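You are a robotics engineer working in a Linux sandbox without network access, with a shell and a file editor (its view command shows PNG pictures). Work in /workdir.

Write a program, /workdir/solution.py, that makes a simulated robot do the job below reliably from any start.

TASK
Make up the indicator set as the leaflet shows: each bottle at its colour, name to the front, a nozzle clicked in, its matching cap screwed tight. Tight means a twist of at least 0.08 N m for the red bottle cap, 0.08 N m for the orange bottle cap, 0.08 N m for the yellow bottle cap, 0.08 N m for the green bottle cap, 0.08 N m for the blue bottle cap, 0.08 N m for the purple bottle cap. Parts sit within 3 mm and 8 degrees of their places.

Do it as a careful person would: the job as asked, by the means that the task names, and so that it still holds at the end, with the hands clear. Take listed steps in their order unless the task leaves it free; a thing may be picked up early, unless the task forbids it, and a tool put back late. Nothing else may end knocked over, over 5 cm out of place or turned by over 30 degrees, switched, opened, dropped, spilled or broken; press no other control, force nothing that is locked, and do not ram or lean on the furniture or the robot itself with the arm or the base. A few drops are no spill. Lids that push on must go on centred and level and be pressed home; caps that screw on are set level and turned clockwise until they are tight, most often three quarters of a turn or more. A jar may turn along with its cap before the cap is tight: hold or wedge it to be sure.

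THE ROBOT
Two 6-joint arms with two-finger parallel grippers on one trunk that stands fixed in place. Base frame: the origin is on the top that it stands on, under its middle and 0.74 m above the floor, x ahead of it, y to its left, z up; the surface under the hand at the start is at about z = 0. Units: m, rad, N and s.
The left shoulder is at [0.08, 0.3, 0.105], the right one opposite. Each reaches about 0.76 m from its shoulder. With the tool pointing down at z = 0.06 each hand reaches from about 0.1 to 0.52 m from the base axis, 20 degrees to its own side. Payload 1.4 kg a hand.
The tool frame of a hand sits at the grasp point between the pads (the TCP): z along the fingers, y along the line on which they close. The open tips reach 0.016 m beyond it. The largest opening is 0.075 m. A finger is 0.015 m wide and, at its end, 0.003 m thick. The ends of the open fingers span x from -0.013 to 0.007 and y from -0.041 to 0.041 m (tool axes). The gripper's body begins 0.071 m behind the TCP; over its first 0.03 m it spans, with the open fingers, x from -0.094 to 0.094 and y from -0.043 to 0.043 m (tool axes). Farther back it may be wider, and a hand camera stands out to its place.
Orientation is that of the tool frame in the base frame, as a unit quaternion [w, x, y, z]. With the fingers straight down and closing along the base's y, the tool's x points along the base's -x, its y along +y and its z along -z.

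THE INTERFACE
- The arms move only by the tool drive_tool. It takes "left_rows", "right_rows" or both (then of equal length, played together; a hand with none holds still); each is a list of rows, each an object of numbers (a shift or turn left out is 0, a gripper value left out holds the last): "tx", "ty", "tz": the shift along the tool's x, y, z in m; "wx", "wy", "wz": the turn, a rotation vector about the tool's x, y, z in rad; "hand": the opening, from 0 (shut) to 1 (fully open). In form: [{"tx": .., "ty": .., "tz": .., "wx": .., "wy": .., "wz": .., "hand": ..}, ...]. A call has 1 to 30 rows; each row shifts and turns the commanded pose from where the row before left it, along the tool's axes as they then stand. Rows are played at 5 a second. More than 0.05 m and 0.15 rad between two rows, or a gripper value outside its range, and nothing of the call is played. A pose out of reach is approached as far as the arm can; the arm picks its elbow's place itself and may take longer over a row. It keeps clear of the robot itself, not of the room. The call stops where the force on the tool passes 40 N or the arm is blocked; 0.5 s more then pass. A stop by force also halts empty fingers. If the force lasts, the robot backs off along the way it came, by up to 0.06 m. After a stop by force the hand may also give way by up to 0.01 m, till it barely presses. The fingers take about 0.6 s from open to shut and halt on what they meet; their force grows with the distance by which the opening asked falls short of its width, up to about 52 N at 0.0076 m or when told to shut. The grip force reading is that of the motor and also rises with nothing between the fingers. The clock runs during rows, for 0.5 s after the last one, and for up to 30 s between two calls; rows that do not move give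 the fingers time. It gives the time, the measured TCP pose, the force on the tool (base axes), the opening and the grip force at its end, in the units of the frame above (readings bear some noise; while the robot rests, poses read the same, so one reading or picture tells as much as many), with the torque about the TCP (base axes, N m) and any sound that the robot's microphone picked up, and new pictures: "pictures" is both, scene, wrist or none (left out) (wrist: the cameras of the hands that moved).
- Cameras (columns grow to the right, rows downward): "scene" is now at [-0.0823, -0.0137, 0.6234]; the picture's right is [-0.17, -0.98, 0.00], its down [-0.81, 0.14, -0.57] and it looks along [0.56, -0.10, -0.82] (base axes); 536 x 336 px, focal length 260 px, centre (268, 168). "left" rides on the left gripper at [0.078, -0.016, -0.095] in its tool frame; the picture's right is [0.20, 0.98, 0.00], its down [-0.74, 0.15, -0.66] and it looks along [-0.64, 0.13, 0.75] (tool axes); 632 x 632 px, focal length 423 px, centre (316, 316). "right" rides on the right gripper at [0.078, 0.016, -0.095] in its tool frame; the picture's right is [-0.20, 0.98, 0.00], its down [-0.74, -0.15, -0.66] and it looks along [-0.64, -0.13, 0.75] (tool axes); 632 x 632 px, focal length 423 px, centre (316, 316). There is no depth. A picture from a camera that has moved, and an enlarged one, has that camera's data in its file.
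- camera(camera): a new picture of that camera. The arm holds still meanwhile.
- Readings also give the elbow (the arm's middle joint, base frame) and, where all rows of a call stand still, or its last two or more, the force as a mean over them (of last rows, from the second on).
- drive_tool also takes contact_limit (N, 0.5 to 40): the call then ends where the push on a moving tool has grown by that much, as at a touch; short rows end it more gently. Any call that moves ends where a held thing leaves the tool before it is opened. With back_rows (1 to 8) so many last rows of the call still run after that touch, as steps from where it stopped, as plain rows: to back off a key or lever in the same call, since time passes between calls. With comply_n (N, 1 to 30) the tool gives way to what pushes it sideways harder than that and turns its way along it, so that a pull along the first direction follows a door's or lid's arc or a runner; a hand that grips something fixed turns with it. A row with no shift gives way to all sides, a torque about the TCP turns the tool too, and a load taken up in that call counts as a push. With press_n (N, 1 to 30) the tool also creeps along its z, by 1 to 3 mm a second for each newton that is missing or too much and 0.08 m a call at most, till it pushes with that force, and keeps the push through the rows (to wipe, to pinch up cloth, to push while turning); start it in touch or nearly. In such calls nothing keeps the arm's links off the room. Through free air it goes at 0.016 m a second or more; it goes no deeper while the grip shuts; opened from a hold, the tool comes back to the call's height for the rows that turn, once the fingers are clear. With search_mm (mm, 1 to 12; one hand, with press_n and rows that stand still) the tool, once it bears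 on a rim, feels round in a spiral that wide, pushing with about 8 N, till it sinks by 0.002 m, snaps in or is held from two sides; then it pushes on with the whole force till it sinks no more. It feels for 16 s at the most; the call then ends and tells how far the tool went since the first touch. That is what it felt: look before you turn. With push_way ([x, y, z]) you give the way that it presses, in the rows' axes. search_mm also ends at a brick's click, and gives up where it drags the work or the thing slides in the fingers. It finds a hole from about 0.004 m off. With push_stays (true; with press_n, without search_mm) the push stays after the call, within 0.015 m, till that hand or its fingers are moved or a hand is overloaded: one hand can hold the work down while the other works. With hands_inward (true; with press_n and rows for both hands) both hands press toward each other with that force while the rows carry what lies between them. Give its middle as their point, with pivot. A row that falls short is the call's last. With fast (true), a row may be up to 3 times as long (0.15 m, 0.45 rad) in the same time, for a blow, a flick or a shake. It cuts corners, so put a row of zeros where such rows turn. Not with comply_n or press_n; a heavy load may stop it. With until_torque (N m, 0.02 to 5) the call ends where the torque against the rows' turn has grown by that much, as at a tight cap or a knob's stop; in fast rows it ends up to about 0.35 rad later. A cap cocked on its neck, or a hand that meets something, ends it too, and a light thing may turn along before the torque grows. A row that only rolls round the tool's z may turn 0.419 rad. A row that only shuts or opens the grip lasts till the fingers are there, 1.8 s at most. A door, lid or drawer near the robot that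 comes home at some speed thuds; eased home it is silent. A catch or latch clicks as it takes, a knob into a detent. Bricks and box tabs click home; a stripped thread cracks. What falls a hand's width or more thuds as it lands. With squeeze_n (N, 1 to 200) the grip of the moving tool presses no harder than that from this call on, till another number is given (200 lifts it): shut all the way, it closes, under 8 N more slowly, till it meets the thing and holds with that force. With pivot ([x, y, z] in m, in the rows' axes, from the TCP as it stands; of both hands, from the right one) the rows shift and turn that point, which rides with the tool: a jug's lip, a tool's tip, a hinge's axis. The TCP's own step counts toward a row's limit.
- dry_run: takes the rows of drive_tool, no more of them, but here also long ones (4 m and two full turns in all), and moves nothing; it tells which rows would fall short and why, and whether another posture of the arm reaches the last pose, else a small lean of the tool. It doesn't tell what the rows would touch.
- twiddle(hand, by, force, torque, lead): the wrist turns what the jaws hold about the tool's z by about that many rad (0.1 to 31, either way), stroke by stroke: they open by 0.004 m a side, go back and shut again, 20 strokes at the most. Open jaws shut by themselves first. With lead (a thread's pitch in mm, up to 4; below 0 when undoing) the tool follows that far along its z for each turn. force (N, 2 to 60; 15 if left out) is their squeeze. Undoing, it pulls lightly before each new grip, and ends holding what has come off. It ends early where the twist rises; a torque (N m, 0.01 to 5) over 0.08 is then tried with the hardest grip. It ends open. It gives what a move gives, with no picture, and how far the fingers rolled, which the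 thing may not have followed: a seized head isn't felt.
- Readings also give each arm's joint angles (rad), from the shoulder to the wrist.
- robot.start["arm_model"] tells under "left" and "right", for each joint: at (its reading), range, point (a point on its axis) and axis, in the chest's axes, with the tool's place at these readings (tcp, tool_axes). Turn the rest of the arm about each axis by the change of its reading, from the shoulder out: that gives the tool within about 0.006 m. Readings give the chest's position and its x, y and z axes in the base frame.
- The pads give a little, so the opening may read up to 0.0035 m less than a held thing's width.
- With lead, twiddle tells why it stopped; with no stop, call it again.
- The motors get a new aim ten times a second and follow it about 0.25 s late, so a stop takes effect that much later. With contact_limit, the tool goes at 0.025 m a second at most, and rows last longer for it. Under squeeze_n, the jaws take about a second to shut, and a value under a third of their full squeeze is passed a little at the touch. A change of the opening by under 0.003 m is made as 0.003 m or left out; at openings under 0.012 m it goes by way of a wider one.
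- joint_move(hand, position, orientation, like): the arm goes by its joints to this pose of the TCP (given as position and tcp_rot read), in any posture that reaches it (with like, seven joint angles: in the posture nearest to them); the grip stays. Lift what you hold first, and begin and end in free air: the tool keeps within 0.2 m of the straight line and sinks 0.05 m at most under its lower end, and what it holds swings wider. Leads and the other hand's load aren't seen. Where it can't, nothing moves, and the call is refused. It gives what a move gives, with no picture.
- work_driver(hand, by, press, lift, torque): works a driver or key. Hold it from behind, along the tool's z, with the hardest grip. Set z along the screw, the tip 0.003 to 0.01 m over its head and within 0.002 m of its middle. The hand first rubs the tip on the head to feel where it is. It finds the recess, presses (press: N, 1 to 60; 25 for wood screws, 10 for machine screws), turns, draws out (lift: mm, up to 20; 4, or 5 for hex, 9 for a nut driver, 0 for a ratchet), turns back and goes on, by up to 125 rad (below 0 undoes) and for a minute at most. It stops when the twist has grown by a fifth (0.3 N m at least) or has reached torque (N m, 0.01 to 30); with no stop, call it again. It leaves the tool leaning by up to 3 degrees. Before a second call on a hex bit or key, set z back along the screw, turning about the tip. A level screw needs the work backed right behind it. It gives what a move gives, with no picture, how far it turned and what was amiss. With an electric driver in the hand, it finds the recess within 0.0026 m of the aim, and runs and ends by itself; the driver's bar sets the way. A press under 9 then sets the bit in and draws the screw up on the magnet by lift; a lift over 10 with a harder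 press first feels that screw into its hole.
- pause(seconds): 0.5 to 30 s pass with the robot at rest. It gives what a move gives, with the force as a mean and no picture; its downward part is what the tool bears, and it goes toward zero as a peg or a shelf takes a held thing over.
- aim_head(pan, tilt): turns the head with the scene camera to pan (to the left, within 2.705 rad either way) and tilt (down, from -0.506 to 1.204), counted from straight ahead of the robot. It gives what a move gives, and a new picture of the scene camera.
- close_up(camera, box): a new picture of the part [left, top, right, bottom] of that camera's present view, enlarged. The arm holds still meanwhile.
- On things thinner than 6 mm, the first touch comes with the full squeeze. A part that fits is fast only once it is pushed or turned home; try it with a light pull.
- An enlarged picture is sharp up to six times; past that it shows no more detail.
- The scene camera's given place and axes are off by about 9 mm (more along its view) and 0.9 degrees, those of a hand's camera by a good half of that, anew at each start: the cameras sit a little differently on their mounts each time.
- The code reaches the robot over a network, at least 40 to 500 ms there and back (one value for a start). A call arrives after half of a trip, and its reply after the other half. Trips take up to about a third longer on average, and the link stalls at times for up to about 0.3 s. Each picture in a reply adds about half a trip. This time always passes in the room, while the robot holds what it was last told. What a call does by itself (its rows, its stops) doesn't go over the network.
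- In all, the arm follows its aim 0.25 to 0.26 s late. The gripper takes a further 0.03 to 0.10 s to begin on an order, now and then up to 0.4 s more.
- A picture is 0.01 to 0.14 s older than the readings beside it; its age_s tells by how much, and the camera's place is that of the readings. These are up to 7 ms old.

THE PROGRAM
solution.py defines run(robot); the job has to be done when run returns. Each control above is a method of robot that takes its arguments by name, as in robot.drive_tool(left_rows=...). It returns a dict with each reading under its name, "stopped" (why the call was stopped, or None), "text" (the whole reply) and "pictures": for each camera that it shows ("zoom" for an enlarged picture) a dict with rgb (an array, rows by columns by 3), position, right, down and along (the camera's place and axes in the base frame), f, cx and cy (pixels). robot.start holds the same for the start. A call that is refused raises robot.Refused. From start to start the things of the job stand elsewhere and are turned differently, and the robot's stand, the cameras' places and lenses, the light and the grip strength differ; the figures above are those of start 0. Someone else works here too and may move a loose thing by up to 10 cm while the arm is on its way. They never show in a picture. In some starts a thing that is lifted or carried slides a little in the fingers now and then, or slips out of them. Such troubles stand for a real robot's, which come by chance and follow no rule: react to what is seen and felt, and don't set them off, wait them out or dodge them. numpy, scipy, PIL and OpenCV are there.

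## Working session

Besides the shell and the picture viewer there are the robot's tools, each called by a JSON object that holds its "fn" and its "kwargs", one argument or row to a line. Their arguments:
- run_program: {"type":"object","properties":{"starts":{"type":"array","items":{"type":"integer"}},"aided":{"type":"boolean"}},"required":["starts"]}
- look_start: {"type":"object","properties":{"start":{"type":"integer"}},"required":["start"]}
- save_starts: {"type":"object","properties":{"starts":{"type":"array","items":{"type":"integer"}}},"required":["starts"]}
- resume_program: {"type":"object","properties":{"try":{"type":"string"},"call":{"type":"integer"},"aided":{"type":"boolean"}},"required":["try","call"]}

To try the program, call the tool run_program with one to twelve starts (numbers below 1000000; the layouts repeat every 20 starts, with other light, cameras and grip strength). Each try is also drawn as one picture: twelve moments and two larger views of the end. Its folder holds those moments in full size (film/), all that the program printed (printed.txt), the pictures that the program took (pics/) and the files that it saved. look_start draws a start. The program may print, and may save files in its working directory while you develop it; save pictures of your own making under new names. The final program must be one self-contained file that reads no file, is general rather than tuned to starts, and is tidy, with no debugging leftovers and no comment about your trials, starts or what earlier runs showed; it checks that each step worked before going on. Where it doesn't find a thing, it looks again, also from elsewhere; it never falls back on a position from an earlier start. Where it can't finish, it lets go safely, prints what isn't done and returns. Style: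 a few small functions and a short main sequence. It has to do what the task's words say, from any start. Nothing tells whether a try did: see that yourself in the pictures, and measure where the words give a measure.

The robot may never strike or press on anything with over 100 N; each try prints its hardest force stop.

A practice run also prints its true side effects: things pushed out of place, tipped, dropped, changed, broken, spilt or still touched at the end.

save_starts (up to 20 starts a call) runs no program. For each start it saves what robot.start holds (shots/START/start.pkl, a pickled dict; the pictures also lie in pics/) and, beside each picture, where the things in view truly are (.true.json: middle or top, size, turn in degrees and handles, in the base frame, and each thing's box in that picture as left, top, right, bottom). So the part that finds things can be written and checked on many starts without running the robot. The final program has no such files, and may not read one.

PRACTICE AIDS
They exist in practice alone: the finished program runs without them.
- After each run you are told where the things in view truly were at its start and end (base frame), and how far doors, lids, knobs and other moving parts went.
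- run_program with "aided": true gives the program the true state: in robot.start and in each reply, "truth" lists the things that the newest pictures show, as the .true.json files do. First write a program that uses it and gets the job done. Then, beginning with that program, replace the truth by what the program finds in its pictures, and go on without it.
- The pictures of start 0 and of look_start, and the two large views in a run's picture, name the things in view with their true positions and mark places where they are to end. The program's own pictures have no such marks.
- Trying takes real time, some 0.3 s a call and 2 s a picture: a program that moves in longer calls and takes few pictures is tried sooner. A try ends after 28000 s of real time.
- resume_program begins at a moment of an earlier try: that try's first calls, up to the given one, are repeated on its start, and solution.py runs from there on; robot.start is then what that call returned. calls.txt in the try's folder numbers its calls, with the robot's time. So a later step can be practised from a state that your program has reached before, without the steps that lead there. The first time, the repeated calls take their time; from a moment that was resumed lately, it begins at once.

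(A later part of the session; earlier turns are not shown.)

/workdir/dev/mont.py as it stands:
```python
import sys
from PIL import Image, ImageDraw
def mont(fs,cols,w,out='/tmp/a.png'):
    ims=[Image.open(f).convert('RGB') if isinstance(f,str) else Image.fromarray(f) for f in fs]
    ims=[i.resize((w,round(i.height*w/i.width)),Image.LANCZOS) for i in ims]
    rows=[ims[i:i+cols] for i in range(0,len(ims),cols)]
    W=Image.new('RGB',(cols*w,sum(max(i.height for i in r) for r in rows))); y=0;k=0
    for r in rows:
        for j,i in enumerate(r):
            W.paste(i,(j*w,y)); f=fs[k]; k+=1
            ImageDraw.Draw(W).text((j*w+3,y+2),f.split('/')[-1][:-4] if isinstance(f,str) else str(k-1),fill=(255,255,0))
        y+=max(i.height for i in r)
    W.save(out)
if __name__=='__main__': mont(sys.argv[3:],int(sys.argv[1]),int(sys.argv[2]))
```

```bash
cd /workdir && cat src/h_carry.py src/i_steps.py src/z_main.py
```

```text
# ---------------------------------------------------------------- picking and carrying

# The point of the pads (tool frame) that meets a part, and the part's height there.
PAD = {"bottle": (-0.004, 0, 0.006), "nozzle": (0, 0, 0.013), "cap": (0, 0, 0.009)}
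GRIP_HEIGHT = {"bottle": 0.043, "nozzle": 0.0128, "cap": 0.013}
SQUEEZE = {"bottle": 25, "nozzle": 35, "cap": 30}
SPARE = 0.016  # how much wider than a part the fingers open
UP = shift(z=0.06)
SLANTS = np.unique(np.outer([-1, 1], [0, 10, 20, 30, 40, 50, 55, 60, 75, 90, 110])) * DEG


def grips(kind, slants=SLANTS):
    """Tool poses in a part's frame, slanted about the line on which the fingers close."""
    slanted = shift(z=GRIP_HEIGHT[kind]) @ turn(1, slants) @ DOWN @ shift(*-np.array(PAD[kind]))
    return (turn(2, np.arange(4 if kind == "bottle" else 1) * np.pi / 2)[:, None] @ slanted).reshape(-1, 4, 4)


def best_tools(arm, part, poses, choices, margin=0.0025):
    """For each pose of a part and each grip, the least effort and its tool pose; round parts may be spun."""
    spins = turn(2, np.arange(1 if part.kind == "bottle" else 24) * 15 * DEG)
    tools = poses[:, None, None] @ (spins @ choices[:, None])
    opening, obstacles = WIDTH[part.kind] + SPARE, arm.bench.obstacles(arm, part)
    costs = arm.effort(tools, opening, obstacles, margin)
    fine = np.isfinite(costs)
    costs[fine] += 0.5 * arm.effort(UP @ tools[fine], opening, obstacles, 3 * margin)
    if is_sunk(poses[0]):  # a slanted wrist gives way under a push; a camera on the rack's near side sees the most
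        slant = np.pi - lean(tools)
        costs += np.where(slant < 33 * DEG, 2 * slant ** 2, np.inf) + 0.2 * tools[..., :3, 0] @ arm.bench.rack.pose[:3, 0]
    best = costs.argmin(-1)[..., None]
    return np.take_along_axis(costs, best, -1)[..., 0], np.take_along_axis(tools, best[..., None, None], 2)[:, :, 0]


def free_spots(bench, part, goal, laid, count=16):
    """Poses on clear stretches of the table, on a part's way to its goal, in which it can be stood or laid."""
    points = np.array([(x, y, 0.01, MM) for x in np.arange(0.1, 0.47, 0.03) for y in np.arange(-0.45, 0.46, 0.03)])
    gaps = clearance(points[:, None], bench.obstacles(None, part), 0.09, table=False)
    detour = sum(np.linalg.norm(points[:, :2] - at(T)[:2], axis=1) for T in (part.pose, goal))
    cost, poses = np.where(gaps > 0.045, detour - 3 * gaps, np.inf), []
    turns = turn(2, np.arange(0, 360, 30) * DEG)
    attitudes = list(turns if part.kind == "bottle" else turns[:1])
    if laid:
        attitudes += list(turns @ lying(part.kind, 0, 0, 0))
    if laid and part.kind != "bottle":
        attitudes += list(shift(z=0.002) @ turns @ turn(1, 15 * DEG))
    for _ in range(count):
        if np.isfinite(cost.min()):
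            x, y = points[cost.argmin(), :2]
            cost[np.linalg.norm(points[:, :2] - [x, y], axis=1) < 0.055] = np.inf
            poses += list(shift(x, y) @ attitudes)
    return np.array(poses)


def at_rest(T):
    """How parts that are let go at T come to rest: one with a lean rocks back onto its foot."""
    return np.where(standing(T)[..., None, None], shift(T[..., 0, 3], T[..., 1, 3]) @ turn(2, heading(T[..., 0])), T)


@dataclass
class Plan:
    cost: float
    arm: Arm
    tool: np.ndarray  # where to grip
    spot: np.ndarray = None  # where to put the part down for another grip, if it cannot go straight to its goal


def plan_carry(bench, part, goal, detours=True):
    """The first leg of the easiest way to get a part to its goal."""
    def offers(poses):
        """Costs and tool poses, by arm, pose and grip."""
        return map(np.array, zip(*(best_tools(arm, part, poses, grips(part.kind)) for arm in bench.arms)))

    (start, tools), (end, _) = offers(part.pose[None]), offers(goal[None])
    onward, spots = end, []
    if detours and (start + end).min() > 3:
        spots = free_spots(bench, part, goal, not standing(part.pose))
        (stops, _), index = offers(spots), np.arange(len(spots))
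        restarts = stops[:, np.where(standing(spots), np.maximum.accumulate(index * (lean(spots) < DEG)), index)]
        for _ in range(3):
            remaining = (restarts + onward.min(1, keepdims=True)).min((0, 2))
            onward = np.concatenate([end, stops + 1 + remaining[:, None]], 1)
    total = start + onward
    side, spot, grip = np.unravel_index(total.argmin(), total.shape)
    return Plan(total.min(), bench.arms[side], tools[side, 0, grip], spots[spot - 1] if spot else None)


def holds(arm, kind):
    return -0.004 < arm.opening - WIDTH[kind] < 0.003


def aim(bench, arm, part, tool, opening):
    """Go above a loose part and look at it afresh. Gives the tool pose that grips it as it now lies."""
    grip = inv(part.pose) @ tool
    arm.travel(arm.joints_for(UP @ tool), opening)
    if part not in bench.observe(arm.look()):
        part.lose()
        raise Failure(f"the {part} is not where it was")
    change, tool = untwist(inv(tool) @ part.pose @ grip), part.pose @ grip
    if np.linalg.norm(change[:3]) > 0.015 or np.linalg.norm(change[3:]) > 20 * DEG \
            or np.isinf(arm.effort(tool[None], opening, bench.obstacles(arm, part), 0)[0]):
        raise Failure(f"the {part} lies otherwise than it seemed")
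    return tool


def fingertips(arm, tool):
    """The height of the fingers' lowest corner, with the tool at this pose."""
    return apply(tool, np.vstack([piece.corners for piece in finger_pieces(arm.opening)]))[:, 2].min()


def feel_table(arm, part, tool):
    """Touch the table with the fingers open round a part. That tells the hand's true height, and so how far off the
    part was when the camera saw it from above. Gives the tool pose that grips it."""
    sight = part.middle() - at(arm.tool @ arm.mount)
    arm.slide(shift(z=-0.035) @ tool, 0.025, contact_limit=4)
    error = fingertips(arm, arm.tool)
    if abs(error) > 0.012:
        raise Failure(f"the fingers have met something on their way to the {part}")
    arm.correction = shift(z=-error) @ arm.correction
    change = shift(*(sight[:2] * error / sight[2]))
    part.pose = change @ part.pose
    return change @ tool


def close_in(arm, part, tool):
    """Go down from above until the open fingers are round a part, and shut them. Gives the tool pose aimed at."""
    arm.settle(UP @ tool, 0.003)
    height, obstacles = fingertips(arm, tool), arm.bench.obstacles(arm, part)
    if height < 0.012 and arm.gaps(arm.joints_for(shift(z=-height) @ tool)[None], arm.opening, obstacles)[0] > 0:
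        tool = feel_table(arm, part, tool)
    elif arm.slide(tool, 0.025, contact_limit=8)["stopped"] and arm.tool[2, 3] > tool[2, 3] + 0.005:
        raise Failure(f"the fingers have met something on their way to the {part}")
    arm.settle(tool, 0.001)
    arm.rest(opening=0, squeeze_n=SQUEEZE[part.kind])
    return tool


def release(arm):
    """Open the fingers and draw them straight up."""
    arm.load = None
    arm.rest(opening=arm.opening + SPARE)
    arm.slide(UP @ arm.tool, 0.08)


def pick(bench, arm, part, tool):
    """Grip a loose part and lift it."""
    tool = close_in(arm, part, aim(bench, arm, part, tool, WIDTH[part.kind] + SPARE))
    if not holds(arm, part.kind):
        part.lose()
        raise Failure(f"the grip on the {part} has missed")
    arm.load, arm.hold = part, shift(*at(inv(tool) @ arm.tool) * -np.array([1, 0, 1])) @ inv(tool) @ part.pose
    arm.slide(UP @ tool, 0.06)


def ways_out(bench, part, count=8):
    """Shifts over the table after which a part is easier to grip, each with its half way, and their costs."""
    bearing, length = np.reshape(np.meshgrid(np.arange(0, 360, 15) * DEG, [0.03, 0.06, 0.09]), (2, -1))
    ways = np.array([shift(k * length * np.cos(bearing), k * length * np.sin(bearing), MM) for k in (0.2, 0.6, 1)])
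    balls = balls_at(np.concatenate([np.eye(4)[None], *ways]) @ part.pose, np.array(PART_BALLS[part.kind]) * MM)
    gaps = clearance(balls, bench.obstacles(None, part), 0.06, table=False)
    now, gaps = gaps[0], gaps[1:].reshape(3, -1)
    efforts = [best_tools(arm, part, ways[-1] @ part.pose, grips(part.kind))[0].min(1) for arm in bench.arms]
    costs = np.minimum(np.min(efforts, 0), 5) - 30 * gaps[-1] + 5 * length + 300 * np.maximum(now - gaps, 0).max(0)
    best = np.argsort(costs)[:count]
    return ways[1:, best], costs[best]


def draw_clear(bench, part):
    """Pinch a part that lies too near to something else, any way round, and draw it into the open."""
    corners, bearings, offers = np.vstack(part.bodies()), np.arange(0, 360, 15) * DEG, []
    ways, worth = ways_out(bench, part)
    heights = np.array([0, max(corners[:, 2].max() - 0.007 - part.middle()[2], 0)])
    for arm, frame in itertools.product(bench.arms, shift(*part.middle()) @ turn(2, bearings)):
        across = apply(inv(frame), corners)[:, 1]
        opening, obstacles = np.ptp(across) + SPARE / 2, bench.obstacles(arm, part)
        pinches = frame @ shift(0, across.min() + np.ptp(across) / 2, heights)
        tools = (pinches[:, None] @ turn(1, SLANTS[7:-7]) @ DOWN @ shift(*-np.array(PAD[part.kind]))).reshape(-1, 4, 4)
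        costs = arm.effort(np.array([tools, UP @ tools]), opening, obstacles, MM).sum(0) + 2 * worth[:, None]
        if np.isfinite(costs.min()):
            costs += arm.effort(ways[:, :, None] @ tools, opening, obstacles, MM).mean(0)
        way, tool = np.unravel_index(costs.argmin(), costs.shape)
        offers.append((costs.min() if opening < OPEN else np.inf, arm, tools[tool], opening, ways[-1, way]))
    cost, arm, tool, opening, way = min(offers, key=lambda offer: offer[0])
    if np.isinf(cost):
        raise NoWay(f"the {part} cannot be gripped where it is")
    close_in(arm, part, aim(bench, arm, part, tool, opening))
    arm.slide(way @ arm.tool, 0.025, contact_limit=8)
    release(arm)
    part.pose = way @ part.pose
    part.lose()


def measure_hold(arm, view):
    """Find how the part sits in the fingers; it may have slid or swung."""
    part, tool = arm.load, arm.tool
    pieces = shape("nozzle", "shaded") if part.kind == "nozzle" else part.pieces()
    pads = tool @ shift(*PAD[part.kind])
    best = Fit(None, -1, 0)
    for slides, swings in [([0], [0]), (np.arange(0, 13, 3), np.arange(-24, 25, 6))]:
        poses = [shift(z=-slide * MM) @ pads @ turn(1, swing * DEG) @ inv(pads) @ part.pose
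                 for slide in slides for swing in swings]
        T, _ = search(pieces, poses, view, 0, 0.002)
        found = fit(pieces, T, [view], spread_in(pads, T, [1.5, 0.5, 2.5], [1, 4, 1]), 3 * MM)
        if found.score > best.score + 0.15:
            best = found
        if best.score > 0.75:
            break
    if best.score > 0.6:
        part.pose, arm.hold = best.pose, inv(tool) @ best.pose


def bring(arm, goal):
    """Carry the part to above its goal. Gives the view from there, and the goal, spun to suit the arm."""
    part = arm.load
    costs, tools = best_tools(arm, part, goal[None], inv(arm.hold)[None], MM)
    if np.isinf(costs[0, 0]):
        raise NoWay(f"the {part} cannot be taken to its place as it is held")
    goal = tools[0, 0] @ arm.hold
    arm.travel(arm.joints_for(UP @ tools[0, 0]))
    view = arm.look()
    measure_hold(arm, view)
    return view, goal


def lower(arm, goal, height, tolerance):
    """Line the held part up this high over its goal, and lower it until it touches."""
    T = goal @ inv(arm.hold)
    arm.settle(shift(z=arm.tool[2, 3] - T[2, 3]) @ T, 0.003)
    if not arm.slide(shift(z=height + MM) @ T, 0.025, contact_limit=5)["stopped"]:
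        arm.settle(shift(z=height) @ T, tolerance)
        arm.slide(shift(z=-0.006) @ T, 0.015, contact_limit=5)


def put_down(bench, arm, spot):
    part = arm.load
    view, spot = bring(arm, spot)
    bench.observe(view)
    lower(arm, spot, 0.008, 0.003)
    release(arm)
    part.pose, part.sharpness = at_rest(shift(*(at(part.pose) - at(spot)) * [1, 1, 0]) @ spot), 0


def back_off(arm, outward):
    """Raise a hand over the bottles, and move it this far away from its own shoulder."""
    if arm.shut and not arm.load:
        arm.rest(opening=arm.opening + SPARE)
    if arm.tool[2, 3] < CRUISE + 0.04 or outward:
        away = outward * unit((at(arm.tool) - at(arm_base(arm.side)))[:2])
        arm.slide(shift(*away, max(CRUISE + 0.05 - arm.tool[2, 3], 0)) @ arm.tool, 0.06)


def set_aside(bench, arm, tilt):
    """Put the held part down on the nearest clear spot, tilted by this much more if it must be."""
    part = arm.load
    spots = shift(z=abs(tilt) * 0.02) @ free_spots(bench, part, part.pose, True, 30) @ turn(1, tilt)
    costs, _ = best_tools(arm, part, spots, inv(arm.hold)[None])
    put_down(bench, arm, spots[(costs[:, 0] + 4 * apart(spots, arm.tool) + 2 * lean(spots)).argmin()])


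def recover(bench):
    """After a step that has failed: get the hands clear, and put down what they hold."""
    for arm in bench.arms:
        for outward, tilt in ((0, 0), (0.02, 0), (0.02, 0.3), (0.04, -0.3), (0.02, 0.6), (0.02, -0.6)):
            with suppress(Failure):
                back_off(arm, outward)
                if arm.load:
                    set_aside(bench, arm, tilt)
                break
        else:
            raise Failure(f"the {arm.side} hand cannot be got clear")


def read_name(bench, bottle):
    """Look round a bottle until it is known which face bears its name."""
    for _ in range(5):
        if bottle.pose is None or bottle.faces[0] > 0.3 or (bottle.faces[1:] < -0.3).all():
            return
        normals = -(bottle.pose @ turn(2, np.flatnonzero(bottle.faces > -0.3) * np.pi / 2))[:, :3, 0]
        bench.observe(look_at(bench, bottle.middle(), lambda eyes: 3 * ramp(eyes @ normals.T, 0.2, 0.45).sum(1)))


def fetch(bench, part, goal):
    """Get a part into a hand that can take it to its goal, by way of the table if need be. Gives that arm."""
    for _ in range(7):
        survey(bench, ("block", part.kind))
        if part.kind == "bottle":
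            read_name(bench, part)
        if part.pose is None:
            raise Failure(f"the {part} is not to be found")
        plan = plan_carry(bench, part, goal)
        if np.isinf(plan.cost):
            draw_clear(bench, part)
            continue
        pick(bench, plan.arm, part, plan.tool)
        if plan.spot is None:
            return plan.arm
        put_down(bench, plan.arm, plan.spot)
    raise Failure(f"the {part} cannot be got to its place")


# ---------------------------------------------------------------- the leaflet's steps

# How far above its final place a part meets the rim that it has to enter, and below what height it is surely in.
ENTRY = {"bottle": RACK_TOP - SOCKET_FLOOR, "nozzle": STEM, "cap": 0.012}
INSIDE = {"bottle": 0.005, "nozzle": -STEM, "cap": 0.0095}
SEATING_FORCE = {"bottle": 8, "nozzle": 25, "cap": 5}
TWIST, TURN_STEP = 0.2, 7.5 * DEG  # N m on a cap, well over what makes it tight; its turn from row to row


def rise_of(bench, part, view):
    """How far above its place the view shows a part: infinite if it is askew or not there, None if hidden."""
    view, pieces = bench.view_of(part, part.pose, view), part.pieces(True)
    T, _ = search(pieces, shift(z=np.arange(0, 11, 2) * MM) @ part.pose, view, 0, 2 * MM)
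    found = fit(pieces, T, [view], spread([0.8, 0.8, 3], [3, 3, 3]), 3 * MM)
    if found.shown > 0.4:
        return (at(found.pose) - at(part.pose))[2] if found.score > 0.45 and lean(found.pose) < 8 * DEG else np.inf


def feel_in(bench, arm, goal, reach):
    """Lower the held part to its place, feeling this far (mm) round for the way in. Whether it has gone in."""
    part, clicks = arm.load, bench.clicks
    lower(arm, goal, ENTRY[part.kind] + 0.005, 0.0009)
    touched = part.pose[2, 3] - goal[2, 3]
    if bench.clicks == clicks and touched > INSIDE[part.kind]:
        arm.rest(2, search_mm=reach, **arm.pressing(SEATING_FORCE[part.kind]))
    return bench.clicks > clicks or -0.008 < part.pose[2, 3] - goal[2, 3] < max(INSIDE[part.kind], touched - 0.003)


def set_in(bench, part, goal):
    """Fetch a part and set it into or onto its place. Gives the arm that has done it."""
    arm = fetch(bench, part, goal)
    for reach in (4, 7, 7):
        _, goal = bring(arm, goal)
        if not holds(arm, part.kind):
            raise Failure(f"the {part} has slid in the fingers")
        if feel_in(bench, arm, goal, reach):
            release(arm)
            part.pose, part.placed = goal, True
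            return arm
        arm.slide(UP @ goal @ inv(arm.hold), 0.04)
    raise Failure(f"the {part} does not go into its place")


def take_hold(arm, part, tool):
    """Grip a part at its place in the set."""
    arm.travel(arm.joints_for(UP @ tool), WIDTH[part.kind] + SPARE)
    arm.look()
    close_in(arm, part, tool)
    if not holds(arm, part.kind):
        part.lose()
        raise Failure(f"the {part} is not in its place")


def rack_bottle(bench, i):
    bottle = bench.bottles[i]
    arm = set_in(bench, bottle, bench.place("bottle", i))
    bottle.done = (rise_of(bench, bottle, arm.look()) or 0) < 0.006
    if not bottle.done:
        bottle.lose()
        raise Failure(f"the {bottle} does not stand in its socket")


def share_out_nozzles(bench):
    """Give each open bottle a nozzle, so that as many as can be go straight from their places."""
    def cost(nozzle, goal):
        if nozzle.pose is None:
            return 20
        return min(plan_carry(bench, nozzle, goal, False).cost, 6) - 9 * (apart(nozzle.pose, goal) < 0.015)

    wanted = [i for i, nozzle in enumerate(bench.nozzles) if not nozzle.placed]
    loose = [bench.nozzles[i] for i in wanted]
    costs = [[cost(nozzle, bench.place("nozzle", i)) - 0.1 * i * nozzle.tries for nozzle in loose] for i in wanted]
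    for i, k in zip(wanted, linear_sum_assignment(costs)[1]):
        bench.nozzles[i] = loose[k]


def press_home(bench, nozzle):
    """Push on a nozzle that is in its neck but has not clicked, with a higher grip. Whether it is home."""
    offers = [(arm, *best_tools(arm, nozzle, nozzle.pose[None], grips("nozzle", SLANTS[8:-8]))) for arm in bench.arms]
    arm, costs, tools = min(offers, key=lambda offer: offer[1].min())
    if np.isinf(costs.min()):
        raise NoWay("there is no room to push the nozzle home")
    take_hold(arm, nozzle, shift(z=0.004) @ tools[0, costs.argmin()])
    clicks = bench.clicks
    arm.rest(2, search_mm=3, **arm.pressing(30))
    release(arm)
    return bench.clicks > clicks or (rise_of(bench, nozzle, arm.look()) or np.inf) < 0.003


def fit_nozzle(bench, i):
    goal, clicks = bench.place("nozzle", i), bench.clicks
    if not bench.nozzles[i].placed:
        survey(bench, ("block", "nozzle"))
        share_out_nozzles(bench)
    nozzle = bench.nozzles[i]
    if nozzle.pose is None or apart(nozzle.pose, goal) > 0.015:
        set_in(bench, nozzle, goal)
    nozzle.pose, nozzle.placed = goal, True
    nozzle.done = bench.clicks > clicks or press_home(bench, nozzle)
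    if not nozzle.done:
        nozzle.lose()
        raise Failure("the nozzle has not clicked in")


def longest_stroke(bench, cap, way):
    """The arm that can turn a cap the farthest in one grip (way 1 is clockwise), and that stroke's tool poses."""
    offers, opening = [], WIDTH["cap"] + SPARE
    for arm, grip in itertools.product(bench.arms, grips("cap", SLANTS[8:-8])):
        tools = shift(z=2 * MM) @ cap.pose @ turn(2, -way * np.arange(96) * TURN_STEP) @ grip
        costs = arm.effort(tools, opening, bench.obstacles(arm, cap), 0.003)
        costs[joint_room(arm.joints_for(tools)) < 0.1] = np.inf
        for start in np.flatnonzero(np.isfinite(arm.effort(UP @ tools[:48], opening, bench.obstacles(arm, cap), 0.008))):
            run = list(itertools.takewhile(np.isfinite, costs[start:start + 31]))
            if len(run) > 5:
                gain = len(run) - 6 * np.mean(run) - 3 * apart(arm.tool, cap.pose)
                offers.append((gain, arm, tools[start:start + len(run)]))
    if not offers:
        raise NoWay(f"there is no room to turn the {cap}")
    return max(offers, key=lambda offer: offer[0])[1:]


def stroke(arm, tools):
    """Turn the gripped cap along the tool poses until it resists. Gives the pose reached, and whether it resists."""
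    level = shift(z=arm.tool[2, 3] - tools[0, 2, 3])
    reply = arm.drive([arm.reading_for(level @ T) for T in tools[1:]], until_torque=TWIST, **arm.pressing(3))
    reached = np.linalg.norm(tools[:, :3, :3] - arm.tool[:3, :3], axis=(1, 2)).argmin()
    return reached, "torque" in (reply["stopped"] or "")


def turn_cap(bench, cap, angle):
    """Turn a cap clockwise, stroke by stroke, by the angle or until it also resists a fresh grip.
    Gives whether it has resisted, and the view of it afterwards."""
    arm, tools = longest_stroke(bench, cap, np.sign(angle))
    take_hold(arm, cap, tools[0])
    left, resisted = abs(angle), False
    while True:
        reached, resists = stroke(arm, tools)
        left -= max(reached, 4) * TURN_STEP
        cap.turned += np.sign(angle) * reached * TURN_STEP
        arm.rest(opening=WIDTH["cap"] + SPARE)
        arm.drive([arm.reading_for(T) for T in tools[reached::-1][:30]])
        tight = resisted and resists and reached <= 3
        if tight or left < 0:
            arm.slide(UP @ tools[0], 0.08)
            return tight, arm.look()
        resisted = resists
        arm.settle(tools[0], 0.001)
        arm.rest(opening=0, squeeze_n=SQUEEZE["cap"])


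def screw_cap(bench, i):
    cap = bench.caps[i]
    if not cap.placed:
        set_in(bench, cap, bench.place("cap", i))
        cap.turned = 0
    tight, view = turn_cap(bench, cap, 8 * np.pi)
    cap.done = tight and (cap.turned > 3 * np.pi or (rise_of(bench, cap, view) or np.inf) < 0.002)
    if not cap.done and cap.tries % 2:  # it is cocked: undo it, to set it on afresh
        turn_cap(bench, cap, -min(cap.turned, 4 * np.pi) - np.pi / 2)
        cap.lose()
    if not cap.done:
        raise Failure(f"the {cap} has not screwed down")


def check_bottles(bench):
    """Look the rack over from the head. A bottle that is missing, or faces the wrong way, is to be done again."""
    view = zoom_on(bench, apply(bench.rack.pose, box([-50, 30], [-190, 190], [0, 120])))
    rack = bench.rack.pose
    found = fit(bench.rack.pieces(), rack, [bench.view_of(bench.rack, rack, view)], spread_in(view.pose, rack, 3, 0.3))
    view.pose = rack @ inv(found.pose) @ view.pose
    for bottle, nozzle in zip(bench.bottles, bench.nozzles):
        if not bottle.done or nozzle.placed:
            continue
        if rise_of(bench, bottle, view) == np.inf and not wears(view, bottle.pose, bottle.colour):
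            bottle.lose()
        elif read_faces(bench.view_of(bottle, bottle.pose, view), bottle.pose)[0] < -0.5:
            bottle.placed = bottle.done = False
            bottle.weigh_faces([-3, 0, 0, 0])


def work_through(bench, step, parts, bases):
    """Do a step at each colour whose base is ready, trying again where it fails."""
    for _ in range(5):
        wanted = [i for i in range(6) if bases[i].done and not parts[i].done]
        for i in wanted:
            try:
                step(bench, i)
            except Failure as failure:
                print(f"Trouble at {COLOURS[i]}: {failure}.")
                parts[i].tries += 1
                for arm in bench.arms:
                    arm.shunned += [arm.q] * bool(arm.tool[2, 3] < 0.17)
                recover(bench)
        if wanted and not all(nozzle.placed for nozzle in bench.nozzles):
            with suppress(Failure):
                check_bottles(bench)


def finish(bench):
    """Let go of what is still held, get the hands clear and tell what is not done."""
    for arm in bench.arms:
        with suppress(Failure):
            if arm.load:
                arm.slide(shift(z=-arm.load.pose[2, 3]) @ arm.tool, 0.025, contact_limit=4)
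                release(arm)
        with suppress(Failure):
            arm.park()
    undone = [f"{colour} {part.kind}" for parts in (bench.bottles, bench.nozzles, bench.caps)
              for colour, part in zip(COLOURS, parts) if not part.done]
    print("Not done: " + ", ".join(undone) + "." if undone else "The indicator set is made up.")


def run(robot):
    bench = Bench(robot)
    try:
        get_ready(bench)
        for _ in range(2):
            work_through(bench, rack_bottle, bench.bottles, [bench.rack] * 6)
            work_through(bench, fit_nozzle, bench.nozzles, bench.bottles)
            work_through(bench, screw_cap, bench.caps, bench.nozzles)
    except Failure as failure:
        print(f"Cannot go on: {failure}.")
    finish(bench)
```

```bash
cd /workdir && cat dev/build.sh dev/hooks.py dev/lg.sh dev/lib.py dev/vf.py; ls dev runs | head -120
```

```text
#!/bin/sh
# build.sh [experiment file]
cd /workdir; cat src/*.py dev/hooks.py $1 > solution.py; python3 -m py_compile solution.py && wc -l solution.py


# ================= development hooks (not in the final program)
import pickle as _pk, time as _tm, traceback as _tb, functools as _ft, re as _re, os as _os
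np.set_printoptions(precision=4, suppress=True, linewidth=200)
_S = dict(n=0, clock=0, replies=[], f=None, t0=_tm.time(), depth=0, bench=None)
def L(*a):
    if _S['f'] is None: _S['f'] = open(_os.environ.get('LOGTO', 'log.txt'), 'w')
    print(f"[{_S['n']:4d} {_S['clock']:6.1f} {_tm.time()-_S['t0']:5.0f}]", ' ' * _S['depth'], *a, file=_S['f'], flush=True)
def P(T):
    if T is None: return None
    return f"({T[0,3]*1e3:.1f},{T[1,3]*1e3:.1f},{T[2,3]*1e3:.1f} h{heading(T[:3,0 if lean(T)<0.8 or lean(T)>1.9 else 2])/DEG:.0f} l{lean(T)/DEG:.1f})"
def D(A, B):
    "B relative to A, world axes"
    return f"[{' '.join(f'{v:.1f}' for v in (at(B)-at(A))*1e3)} | {' '.join(f'{v:.1f}' for v in untwist(B@inv(A))[3:]/DEG)}]"
_call = Bench.call
def _logged_call(self, control, **a):
    _S['bench'] = self; _S['n'] += 1
    r = _call(self, control, **a)
    _S['clock'] = r.get('clock', _S['clock'])
    _S['replies'].append((_S['n'], control, {k: v for k, v in a.items() if 'rows' not in k}, {**r, 'pictures': {c: {k: v for k, v in p.items() if k != 'rgb'} for c, p in r.get('pictures', {}).items()}}))
    side = next((s for s in SIDE if s + '_rows' in a or a.get('hand') == s), None)
    opts = {k: v for k, v in a.items() if 'rows' not in k and k != 'push_way'}
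    if side and (opts.keys() - {'pictures'} or r['stopped'] or 'sound' in r['text']):
        arm = self.arms[side == 'right']
        L('call', control, side, opts, 'tool', P(arm.tool), 'w%.1f' % (arm.opening * 1e3), 'F', r[side + '_ft_force'], 'g', r[side + '_grip_force'], 'stop:', (r['stopped'] or '')[:75],
          {k: v for k, v in r.items() if not k.startswith(('left', 'right', 'chest', 'head', 'stopped')) and k not in ('text', 'pictures', 'truth', 'clock', 'stopped')})
    return r
Bench.call = _logged_call
def _wrap(owner, name, before=None, after=None, nest=False):
    g = globals(); f = getattr(owner, name) if owner else g.get(name)
    if f is None: return
    @_ft.wraps(f)
    def w(*a, **k):
        b = before(*a, **k) if before else None
        _S['depth'] += nest
        try: r = f(*a, **k)
        except Failure as e:
            if nest: L('FAIL', name, e)
            raise
        finally: _S['depth'] -= nest
        if after: after(r, b, *a, **k)
        return r
    if owner: setattr(owner, name, w)
    else: g[name] = w
_wrap(Arm, 'calibrate', lambda s, T, c: s.tool, lambda r, b, s, T, c: L('calib', s.side, len(s.sightings), 'jump', D(b, T), 'resid', D(inv(s.correction) @ T, T), 'sd', (np.sqrt(np.diag(c)) / [MM, MM, MM, DEG, DEG, DEG]).round(2)))
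_wrap(Arm, 'settle', lambda s, T, t: (_S['n'], s.tool), lambda r, b, s, T, t: L('settle', _S['n'] - b[0], D(T, b[1]), '->', D(T, s.tool)))
_wrap(Arm, 'travel', lambda s, q, o=None: (_S['n'], _tm.process_time()), lambda r, b, s, q, o=None: L('travel', s.side, _S['n'] - b[0], (q / DEG).round(), D(forward(s.side, q), s.reading), 'cpu %.1f' % (_tm.process_time() - b[1])))
_wrap(Bench, 'observe', lambda s, v: ({t: t.pose for t in s.loose()}, _tm.process_time()), lambda r, b, s, v: L('observe', 'cpu %.1f' % (_tm.process_time() - b[1]), '; '.join(f"{t} {'NEW ' + P(t.pose) if b[0][t] is None else '%.1f' % (apart(b[0][t], t.pose) * 1e3)}" for t in r), 'LOST', [str(t) for t in b[0] if t.pose is None and b[0][t] is not None]))
_wrap(None, 'plan_carry', lambda *a, **k: _tm.process_time(), lambda r, b, bench, part, goal, detours=True: detours and L('plan', part, P(part.pose), part.faces.round(1), r.arm.side, 'cost %.2f' % r.cost, P(r.tool), 'spot', P(r.spot), 'cpu %.1f' % (_tm.process_time() - b)))
_wrap(None, 'measure_hold', lambda arm, v: arm.load.pose, lambda r, b, arm, v: L('hold', (untwist(inv(arm.tool) @ arm.load.pose @ inv(b) @ arm.tool) / [MM, MM, MM, DEG, DEG, DEG]).round(1), 'foot', D(b, arm.load.pose), 'score %.2f shown %.2f' % (_S['fit'].score, _S['fit'].shown)))
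_wrap(None, 'fit_mount', None, lambda r, b, side, *a: L('mount', side, D(nominal_mount(side), r.pose), round(r.score, 2)))
for _n in ('get_ready', 'rack_bottle', 'fit_nozzle', 'screw_cap', 'pick', 'put_down', 'survey', 'bring', 'release', 'lower', 'read_name', 'draw_clear', 'recover', 'check_bottles', 'press_home', 'feel_in', 'take_hold', 'set_in'):
    _wrap(None, _n, (lambda n: lambda *a, **k: L(n, *[str(x) for x in a if isinstance(x, (int, Thing))]) if n not in ('survey', 'read_name') else None)(_n), None, True)
_wrap(None, 'stroke', None, lambda r, b, arm, tools: L('stroke', len(tools), r, D(tools[r[0]], arm.tool)))
_fit = fit
def fit(*a, **k):
    _S['fit'] = r = _fit(*a, **k); return r
_wrap(None, 'rise_of', None, lambda r, b, bench, part, v: L('rise', part, r and round(r * 1e3, 1), D(part.pose, _S['fit'].pose), 'score %.2f shown %.2f' % (_S['fit'].score, _S['fit'].shown)))
_S['views'] = []
def _keep(view, bench, arm):
    things = [bench.rack, bench.leaflet, bench.block] + bench.parts
    _S['views'].append(dict(n=_S['n'], cam=arm.side if arm else 'zoom' if _S['n'] else 'scene', pose=view.pose, f=view.f, centre=view.centre, open=np.packbits(view.open > 0.5), shape=view.open.shape,
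                            tool=arm and arm.tool, opening=arm and arm.opening, load=arm and arm.load and things.index(arm.load), things=[dict(t.__dict__) for t in things]))
_wrap(Arm, 'look', None, lambda v, b, s, *a, **k: _keep(v, s.bench, s))
_wrap(Bench, 'head_view', None, lambda v, b, s, p: _keep(v, s, None))
def snapshot(bench, name):
    if _os.environ.get('LOGTO'): return
    things = [bench.rack, bench.leaflet, bench.block] + bench.bottles + bench.caps + bench.nozzles
    _pk.dump(dict(things=[t.__dict__ for t in things], head=bench.head_correction, scene=bench.overview, n=_S['n'],
                  arms=[{**{k: v for k, v in a.__dict__.items() if k != 'bench'}, 'load': a.load and things.index(a.load)} for a in bench.arms]), open(f'snap_{name}.pkl', 'wb'))
    L('SNAP', name)
def restore(robot, path):
    s = _pk.load(open(path, 'rb')); robot.start.setdefault('pictures', {})['scene'] = s['scene']; bench = Bench(robot)
    things = [bench.rack, bench.leaflet, bench.block] + bench.parts
    for t, d in zip(things, s['things']): t.__dict__.update(d)
    for a, d in zip(bench.arms, s['arms']):
        a.__dict__.update(d); a.load = a.load and things[a.load]; a.take_readings(robot.start)
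    bench.head_correction = s['head']; _S['n'] = s['n']
    return bench
for _n in ('get_ready', 'rack_bottle', 'fit_nozzle', 'screw_cap'):
    _wrap(None, _n, None, (lambda n: lambda r, b, bench, *a: snapshot(bench, f"{n}{''.join(str(x) for x in a if isinstance(x, int))}"))(_n))
_run = run
def run(robot):
    _S['start'] = {**robot.start, 'pictures': {c: {k: v for k, v in p.items() if k != 'rgb'} for c, p in robot.start.get('pictures', {}).items()}}
    try: globals().get('experiment', _run)(robot)
    except Exception: L(_tb.format_exc()); print(_tb.format_exc()[-200:])
    finally:
        _pk.dump((_S['start'], _S['replies']), open('replies.pkl', 'wb')); _pk.dump(_S['views'], open('views.pkl', 'wb')); L('END')
        print('calls', _S['n'], 'clock', _S['clock'], 'real', round(_tm.time() - _S['t0']), 'cpu', round(_tm.process_time()))
def restore_view(robot, run, n):
    import glob
    d = '/workdir/runs/' + run
    snaps = [(_pk.load(open(f, 'rb'))['n'], f) for f in glob.glob(d + '/snap_*.pkl')]
    bench = restore(robot, max(s for s in snaps if s[0] <= n)[1])
    rec = next(r for r in _pk.load(open(d + '/views.pkl', 'rb')) if r['n'] == n)
    for t, dd in zip([bench.rack, bench.leaflet, bench.block] + bench.parts, rec['things']): t.__dict__.update(dd)
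    arm = bench.arms[rec['cam'] == 'right']; arm.correction = np.eye(4); arm.correction = rec['tool'] @ inv(arm.tool)
    if rec['load']: arm.load = bench.things[rec['load']]; arm.hold = inv(arm.tool) @ arm.load.pose; arm.shut = True
    _S['n'] = n
    return bench, arm
#!/bin/sh
# lg.sh run from to [keep]
f=$(ls -d /workdir/runs/$1* | head -1)/log.txt
awk -v a=$2 -v b=$3 '{n=substr($0,2,4)+0} /^\[/{p=(n>=a&&n<=b)} p' $f | grep -v -E "${4:-calib|travel|settle|observe| lower$| bring$| release$}" | sed -E 's/^\[ *([0-9]+) +([0-9.]+) +[0-9]+\] +/\1 /; s/stopped in row/row/; s/\((left|right) hand\): //; s/the force on the tool changed.*\{/TOUCH {/; s/drive_tool //; s/call //; s/the (left|right) tool went since the first touch/went/; s/, .stops so far.: [0-9]+//; s/stop:  \{\}//; s/contact_limit/cl/' | cut -c1-${W:-220}
import glob,pickle,json,sys,time
for _f in sorted(glob.glob('/workdir/src/[a-y]_*.py')): exec(compile(open(_f).read(),_f,'exec'))
from PIL import Image
sys.path.insert(0,'/workdir/dev')
from mont import mont
np.set_printoptions(precision=4,suppress=True,linewidth=200)
def draw(view,items,crop=None,size=300,tracer=None):
    """items: list of (pieces,T)"""
    pts=[view.project(apply(T,(tracer or outline)(p,T,view).points)) for p,T in items]
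    im=(255*(view.rgb/255.)**0.7).astype('u1'); im[(view.open<0.5)&(np.indices(view.open.shape).sum(0)%6==0)]=[0,120,255]
    if crop:
        a=np.vstack(pts[:1]); c=(a.min(0)+a.max(0))/2; h=np.ptp(a,axis=0).max()*0.5*crop; k=size/(2*h)
        im=cv2.warpAffine(im,np.array([[k,0,size/2-k*c[0]],[0,k,size/2-k*c[1]]]),(size,size),flags=cv2.INTER_CUBIC); pts=[(p-c)*k+size/2 for p in pts]
    for p in pts:
        for u in np.clip(p,-999,9999): cv2.circle(im,tuple((u*16).astype(int)),14,(0,255,255),-1,cv2.LINE_AA,4)
    return im
def truth(s):
    th={}
    for f in glob.glob(f'/workdir/shots/{s}/pics/*.true.json'):
        for t in json.load(open(f))['things']: th[(t['name'],tuple(t['centre']))]=t
    return list(th.values())
def load_views(run):
    d=glob.glob(f'/workdir/runs/{run}*')[0] if run[-1]!='/' else '/workdir/runs/'+run[:-1]; out={}; fs=pic_files(d)
    for r in pickle.load(open(d+'/views.pkl','rb')):
        f=fs.get((r['n'],r['cam']),'')
        if not os.path.exists(f): continue
        v=View(dict(rgb=np.array(Image.open(f).convert('RGB')),f=r['f'],cx=r['centre'][0]+.5,cy=r['centre'][1]+.5),r['pose'])
        v.open=np.unpackbits(r['open'])[:v.open.size].reshape(r['shape']).astype('f4'); v.rec=r; out[r['n']]=v
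    return out
def bench_at(v):
    b=Bench.__new__(Bench); ts=[Thing(**{k:copy.copy(x) for k,x in t.items() if k in Thing.__dataclass_fields__}) for t in v.rec['things']]
    b.rack,b.leaflet,b.block=ts[:3]; b.parts=ts[3:]; b.bottles,b.caps,b.nozzles=ts[3:9],ts[9:15],ts[15:]; b.arms=[]; b.things=ts
    return b
import os
def pic_files(d):
    st,rs=pickle.load(open(d+'/replies.pkl','rb')); fs=sorted(glob.glob(d+'/pics/*.png'),key=lambda f:int(f.split('/')[-1].split('_')[0])); out={}
    for n,_,_,r in [(0,0,0,st)]+rs:
        for c in r['pictures']:
            f=next((f for f in fs if f.endswith(f'_{c}.png') and (n==0)==('/000_' in f)),None)
            if f: fs.remove(f); out[n,c]=f
    return out
def show_fit(view,pieces,T,size=260,crop=1.35,text=''):
    line=outline(pieces,T,view); uv=view.project(apply(T,line.points)); e,ok,hid=find_edges(view,line,T,2.0)
    miss=abs(((uv-e)*line.normals).sum(1))
    c=(uv.min(0)+uv.max(0))/2; h=np.ptp(uv,axis=0).max()*0.5*crop; k=size/(2*h)
    im=(255*(view.rgb/255.)**0.8).astype('u1'); im=cv2.warpAffine(im,np.array([[k,0,size/2-k*c[0]],[0,k,size/2-k*c[1]]]),(size,size),flags=cv2.INTER_CUBIC)
    for u,o,hd,m in zip((uv-c)*k+size/2,ok,hid,miss): cv2.circle(im,tuple((u*16).astype(int)),20,(0,100,255) if hd else (0,255,0) if o and m<1.5 else (255,0,255),-1,cv2.LINE_AA,4)
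    cv2.putText(im,text,(2,size-5),0,0.45,(0,0,0),3); cv2.putText(im,text,(2,size-5),0,0.45,(255,255,255),1)
    return im
def layout_run(n): return glob.glob(f'/workdir/runs/01[567]_start{n}')[0]
def layout(n):
    th = {(t['name'], tuple(t['centre'])): t for t in truth(n)}
    st, rs = pickle.load(open(layout_run(n) + '/replies.pkl', 'rb'))
    for r in [st] + [r[3] for r in rs]:
        for t in r.get('truth', []):
            if not any(k[0] == t['name'] and np.linalg.norm(np.subtract(k[1], t['centre'])) < 0.01 for k in th): th[t['name'], tuple(t['centre'])] = t
    return list(th.values())
import sys; sys.path.insert(0,'/workdir/dev')
from lib import *
V=load_views(sys.argv[1]+'/'); ims=[]
for n in map(int,sys.argv[2:]):
    v=V[n]; b=bench_at(v)
    im=draw(v,[(t.pieces(),t.pose) for t in b.things if t.pose is not None and t is not b.leaflet]); im=np.ascontiguousarray(im); cv2.putText(im,str(n),(5,40),0,1.1,(255,255,0),2); ims.append(im)
mont(ims,3 if len(ims)<7 else 4,430 if len(ims)<7 else 330)
dev:
ba0.py
body.py
build.sh
cal0.py
cal1.py
cal2.py
calx.py
col0.py
det.py
det2.py
dims0.py
dims1.py
dims2.py
ed.py
exp1.py
exp10.py
exp11.py
exp12.py
exp13.py
exp2.py
exp3.py
exp4.py
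exp5.py
exp6.py
exp7.py
exp8.py
exp9.py
exp_common.py
fake.py
fakeall.sh
fing0.py
fing1.py
holdcheck.py
hooks.py
hts.pkl
hts.py
kin.py
lay_0.pkl
lay_1.pkl
lay_10.pkl
lay_11.pkl
lay_12.pkl
lay_13.pkl
lay_14.pkl
lay_15.pkl
lay_16.pkl
lay_17.pkl
lay_18.pkl
lay_19.pkl
lay_2.pkl
lay_3.pkl
lay_4.pkl
lay_5.pkl
lay_6.pkl
lay_7.pkl
lay_8.pkl
lay_9.pkl
layouts.pkl
lg.sh
lib.py
mont.py
mot.py
offs.py
rackfit0.py
racks.pkl
replay.py
scene0.py
scene1.py
scene2.py
selfc.py
selfc2.py
selfc3.py
selfc4.py
selfc5.py
selfc6.py
top.py
tx.py
v.py
vf.py
vis0.py

runs:
002_start5
003_start5
004_start5
005_start5
006_start5
007_start5
008_start5
009_start5
010_start5
011_start5
012_start5
013_start5
014_start5
015_start0
015_start1
015_start2
015_start3
016_start10
016_start11
016_start4
016_start5
016_start6
016_start7
016_start8
016_start9
017_start12
017_start13
017_start14
017_start15
017_start16
017_start17
017_start18
017_start19
018_start21
018_start25
019_start21
020_start25
```

```bash
cd /workdir && cat dev/fake.py dev/body.py dev/fakeall.sh
```

```text
"""Kinematic stand-in with oracle perception, to exercise planning on the saved layouts."""
import sys,os,glob,pickle,json,time
os.environ['LOGTO']='/tmp/fake.txt'; os.chdir('/tmp')
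for _f in sorted(glob.glob('/workdir/src/*.py'))+['/workdir/dev/hooks.py']: exec(compile(open(_f).read(),_f,'exec'))
LAY=pickle.load(open('/workdir/dev/layouts.pkl','rb'))
class Fake:
    class Refused(Exception): pass
    def __init__(s,n):
        s.start=pickle.load(open(f'/workdir/shots/{n}/start.pkl','rb')); s.T={}; s.w={h:0.075 for h in SIDE}; s.t=0; s.width=0.032; s.calls=0; s.pics=0; s.turned=0
        for h in SIDE:
            T=shift(*s.start[h+'_position']); T[:3,:3]=Rotation.from_quat(np.roll(s.start[h+'_tcp_rot'],-1)).as_matrix(); s.T[h]=T
    def reply(s):
        r=dict(stopped=None,text='',clock=s.t,pictures={})
        for h in SIDE: r.update({h+'_position':at(s.T[h]).tolist(),h+'_tcp_rot':np.roll(Rotation.from_matrix(s.T[h][:3,:3]).as_quat(),1).tolist(),h+'_gripper_width':s.w[h],h+'_ft_force':[0,0,0],h+'_grip_force':0})
        return r
    def drive_tool(s,**k):
        s.calls+=1; s.t+=0.8; stop=None
        for h in SIDE:
            rows=k.get(h+'_rows',[]); assert len(rows)<=30
            for r in rows:
                d=np.array([r.get(a,0) for a in ('tx','ty','tz','wx','wy','wz')]); assert np.linalg.norm(d[:3])<=0.05 and np.linalg.norm(d[3:])<=0.15,d
                if 'until_torque' in k:
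                    s.turned+=np.linalg.norm(d[3:])
                    if s.turned>12.6: stop='torque'; break
                if k.get('contact_limit')==4:
                    arm=s.bench.arms[h=='right']; low=fingertips(arm,true_frames(h,inverse(h,s.T[h]@twist(d)),arm.errors)[-1])
                    if low<0: s.T[h]=shift(z=-low)@s.T[h]@twist(d); stop='touch'; break
                s.T[h]=s.T[h]@twist(d); s.t+=0.2; assert joint_room(inverse(h,s.T[h]))>-0.001,('limit',inverse(h,s.T[h]))
                if 'hand' in r: s.w[h]=r['hand']*0.075 if r['hand']>0 else s.width
        return {**s.reply(),'stopped':stop,**({'heard':'snap'} if k.get('press_n',0)>20 else {})}
def setup(n,rng):
    fk=Fake(n); b=fk.bench=Bench(fk); th=LAY[n]
    blk=[t for t in th if t['name']=='nozzle block']; sv=pickle.load(open(f'/workdir/dev/lay_{n}.pkl','rb')); off=shift(*sv['off'])
    b.rack.pose,b.leaflet.pose=(off@t['pose'] for t in sv['things'][:2])
    b.block.pose=shift(*blk[0]['centre'][:2])@turn(2,(blk[0]['yaw']+90)*DEG) if blk else off@sv['things'][2]['pose']
    nz=[]; th=[{**t,'centre':[0.1639,-0.237,0.02]} if n==10 and t['name']=='yellow bottle cap' else t for t in th]
    for t in th:
        x,y,_=t['centre']; c=t['name'].split()[0]
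        if 'dropper bottle' in t['name']: p=b.bottles[COLOURS.index(c)]; p.pose=shift(x,y)@turn(2,(t['yaw']+90)*DEG); p.faces[0]=1
        elif 'cap' in t['name']: b.caps[COLOURS.index(c)].pose=lying('cap',x,y,t['yaw']*DEG) if t['tilt']>45 else shift(x,y)
        elif 'dropper nozzle' in t['name'] and t['tilt']>45: nz.append(lying('nozzle',x,y,t['yaw']*DEG))
    H=b.seats("nozzle")
    for T in nz: H.pop(0 if T[1,3]>b.block.pose[1,3] else -1)
    for p,T in zip(b.nozzles,sorted(nz+H,key=lambda T:-T[1,3])): p.pose=T
    for p in b.bottles+b.caps:
        while p.pose is None:
            x,y=rng.uniform(0.14,0.45),b.rack.pose[1,3]+rng.uniform(0.3,0.46)*(1 if p.kind=='bottle' else -1)
            if clearance(np.array([[[x,y,0.02,0.001]]]),b.obstacles(None),table=False)[0]>0.035: p.pose=shift(x,y); p.faces[0]=1
    return fk,b
def _look(arm):
    arm.rest(); arm.bench.robot.pics+=1
    if len(arm.sightings)<8: arm.sightings.append(0)
Arm.look=_look; Bench.observe=lambda s,v:s.loose(); measure_hold=lambda arm,v:None; rise_of=lambda *a:0; check_bottles=lambda b:None
Thing.lose=lambda s:None
OUT=[]
_ft=feel_table
def feel_table(*a): OUT[-1]+='t'; return _ft(*a)
_pick,_rel,_draw,_ls=pick,release,draw_clear,longest_stroke
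def pick(b,arm,part,tool): OUT.append(f"{str(part)[0]}{arm.side[0].upper()}{180-lean(tool)/DEG:.0f}"); b.robot.width=WIDTH[part.kind]; _pick(b,arm,part,tool)
def release(arm):
    if arm.load: OUT[-1]+=f">{180-lean(arm.tool)/DEG:.0f}"+('' if is_sunk(arm.load.pose) else '+' if standing(arm.load.pose) else '-')
    arm.bench.robot.turned=0; _rel(arm)
def draw_clear(b,p): OUT.append('draw'); _draw(b,p)
def longest_stroke(b,c,w):
    b.robot.turned=0; arm,t=_ls(b,c,w); OUT[-1]+=f"/{arm.side[0].upper()}{len(t)}s{180-lean(t[0])/DEG:.0f}"; return arm,t
def ready(b):
    for arm in b.arms:
        arm.swing(np.minimum(arm.q+[0,-0.1,0,0.1,0,0],JOINT_HIGH-0.05)); arm.swing(PARKED)
    for arm in b.arms[::-1]: calibrate(b,arm)
if __name__=='__main__':
  for n in map(int,sys.argv[1:]):
    fk,b=setup(n%20,np.random.default_rng(n)); t0=time.time(); OUT.clear()
    for a in b.arms: a.errors=USUAL_ERRORS+ERROR_SPREAD*np.random.default_rng([n,a.side=='left']).normal(0,0.7,18)*(n>=20)
    L('=== start',n); ready(b); t1=fk.t
    for step,parts,bases in ((rack_bottle,b.bottles,[b.rack]*6),(fit_nozzle,b.nozzles,b.bottles),(screw_cap,b.caps,b.nozzles)):
        OUT.append('|'); work_through(b,step,parts,bases)
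    print(n,' '.join(OUT),'t',round(fk.t),'calls',fk.calls,'cpu',round(time.time()-t0),'UNDONE' if not all(p.done for p in b.parts) else '',flush=True)
import sys; sys.path.insert(0,'/workdir/dev')
from lib import *
import re
for d in sys.argv[1:]:
    d=glob.glob('/workdir/runs/'+d)[0]
    st,rs=pickle.load(open(d+'/replies.pkl','rb'))
    for k,(n,c,a,r) in enumerate(rs):
        m=re.search(r"(left|right) hand out of reach.*",r['text'])
        if m:
            s=m.group(1); T=shift(*r[s+'_position']); T[:3,:3]=Rotation.from_quat(np.roll(r[s+'_tcp_rot'],-1)).as_matrix(); q=inverse(s,T)
            arm=Arm(None,s); w=r[s+'_gripper_width']
            print(d[-7:],n,s[0],(at(T)*1e3).round(),(q/DEG).round(),'w%.0f'%(w*1e3),'own %.0f'%(arm.gaps(q[None],w,[])[0]*1e3),'foot %.0f'%(clearance(arm.balls(q[None],w),[('arm foot',arm_base(s))],table=False)[0]*1e3),'pole %.0f'%(clearance(arm.balls(q[None],w),[('pole',np.eye(4))],table=False)[0]*1e3),a,m.group(0)[58:170])
cd /workdir; (timeout 560 python3 dev/fake.py 0 1 2 3 4 5 6 7 8 9 > /tmp/f1.txt 2>&1 & timeout 560 python3 dev/fake.py 10 11 12 13 14 15 16 17 18 19 > /tmp/f2.txt 2>&1; wait); cat /tmp/f1.txt /tmp/f2.txt | sed -E "$1" | uniq | cut -c1-400
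```

```bash
cd /workdir && ls runs | tail -20; python3 dev/vf.py 025_start30 294 385 412 433 440 447; python3 dev/body.py 025_start36 025_start30 025_start22 025_start39 2>&1 | cut -c1-260
```

```text
017_start13
017_start14
017_start15
017_start16
017_start17
017_start18
017_start19
018_start21
018_start25
019_start21
020_start25
021_start25
022_start21
023_start24
023_start27
024_start27
025_start22
025_start30
025_start36
025_start39
start36 202 l [131. 223.  77.] [-71. -24. 136.  75.  -6.  32.] w48 own 15 foot 21 pole 50 {'contact_limit': 8} row 8 (row 8: the arm would meet the robot's body; short by 0.003 m and 0.0 rad)
start36 382 r [ 180. -260.   98.] [ 18. -32. 133.  70.   1.   4.] w14 own 10 foot 15 pole 50 {'search_mm': 4, 'press_n': 25, 'push_way': [0.1638, 0.0104, 0.9864]}  row 2 (row 2: the arm would meet the robot's body; short by 0.0 m and 0.0 rad)
start36 776 r [ 180. -202.  153.] [ 29. -12. 111.  88.  -2.  29.] w40 own 50 foot 50 pole 50 {}  row 4 (row 4: joint 4 at its end (1 is at the shoulder); short by 0.004 m and 0.0 rad)
start36 897 r [ 179. -259.   88.] [ 19. -32. 135.  68.   2.   6.] w41 own 8 foot 7 pole 50 {}  row 1 (row 1: the arm would meet the robot's body; short by 0.003 m and 0.035 rad)
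start30 413 r [ 151. -411.   28.] [-70. -30. 149.  62.  -1.  99.] w30 own 13 foot 9 pole 50 {'contact_limit': 4}  row 12 (row 12: the arm would meet the robot's body; short by 0.005 m and 0.0 rad)
start30 586 r [ 140. -216.   20.] [ 59. -26. 149.  58.  -3. -51.] w40 own 6 foot -3 pole 50 {'contact_limit': 4}  row 14 (row 14: the arm would meet the robot's body; short by 0.005 m and 0.0 rad)
start30 753 r [ 139. -216.   63.] [ 66. -37. 143.  74.  -2. -89.] w41 own 2 foot 15 pole 50 {'contact_limit': 4}  row 5 (row 5: the arm would meet the robot's body; short by 0.005 m and 0.0 rad)
start30 759 r [ 140. -215.   60.] [ 22. -36. 144.  72.  -2.  78.] w41 own 4 foot 10 pole 50 {'contact_limit': 4}  row 6 (row 6: the arm would meet the robot's body; short by 0.004 m and 0.0 rad)
start30 766 r [ 144. -215.   62.] [ 35. -38. 143.  73. -22. -88.] w41 own 7 foot 14 pole 50 {'contact_limit': 4}  row 5 (row 5: the arm would meet the robot's body; short by 0.004 m and 0.0 rad)
start30 767 r [ 144. -215.  131.] [ 35. -36. 127.  88. -22. -88.] w41 own 34 foot 39 pole 50 {}  row 7 (row 7: joint 4 at its end (1 is at the shoulder); short by 0.004 m and 0.0 rad)
start30 773 r [ 141. -214.   21.] [ 59. -26. 148.  58.  -2. -49.] w41 own 7 foot -2 pole 50 {'contact_limit': 4}  row 13 (row 13: the arm would meet the robot's body; short by 0.003 m and 0.0 rad)
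start30 823 r [ 133. -220.   63.] [ 52. -34. 141.  77.  18.  95.] w41 own 3 foot 12 pole 50 {'contact_limit': 4}  row 5 (row 5: the arm would meet the robot's body; short by 0.005 m and 0.0 rad)
start22 518 r [281. -94. 154.] [39. 19. 77. 88. -2. 24.] w40 own 50 foot 50 pole 50 {}  row 4 (row 4: joint 4 at its end (1 is at the shoulder); short by 0.005 m and 0.0 rad)
```

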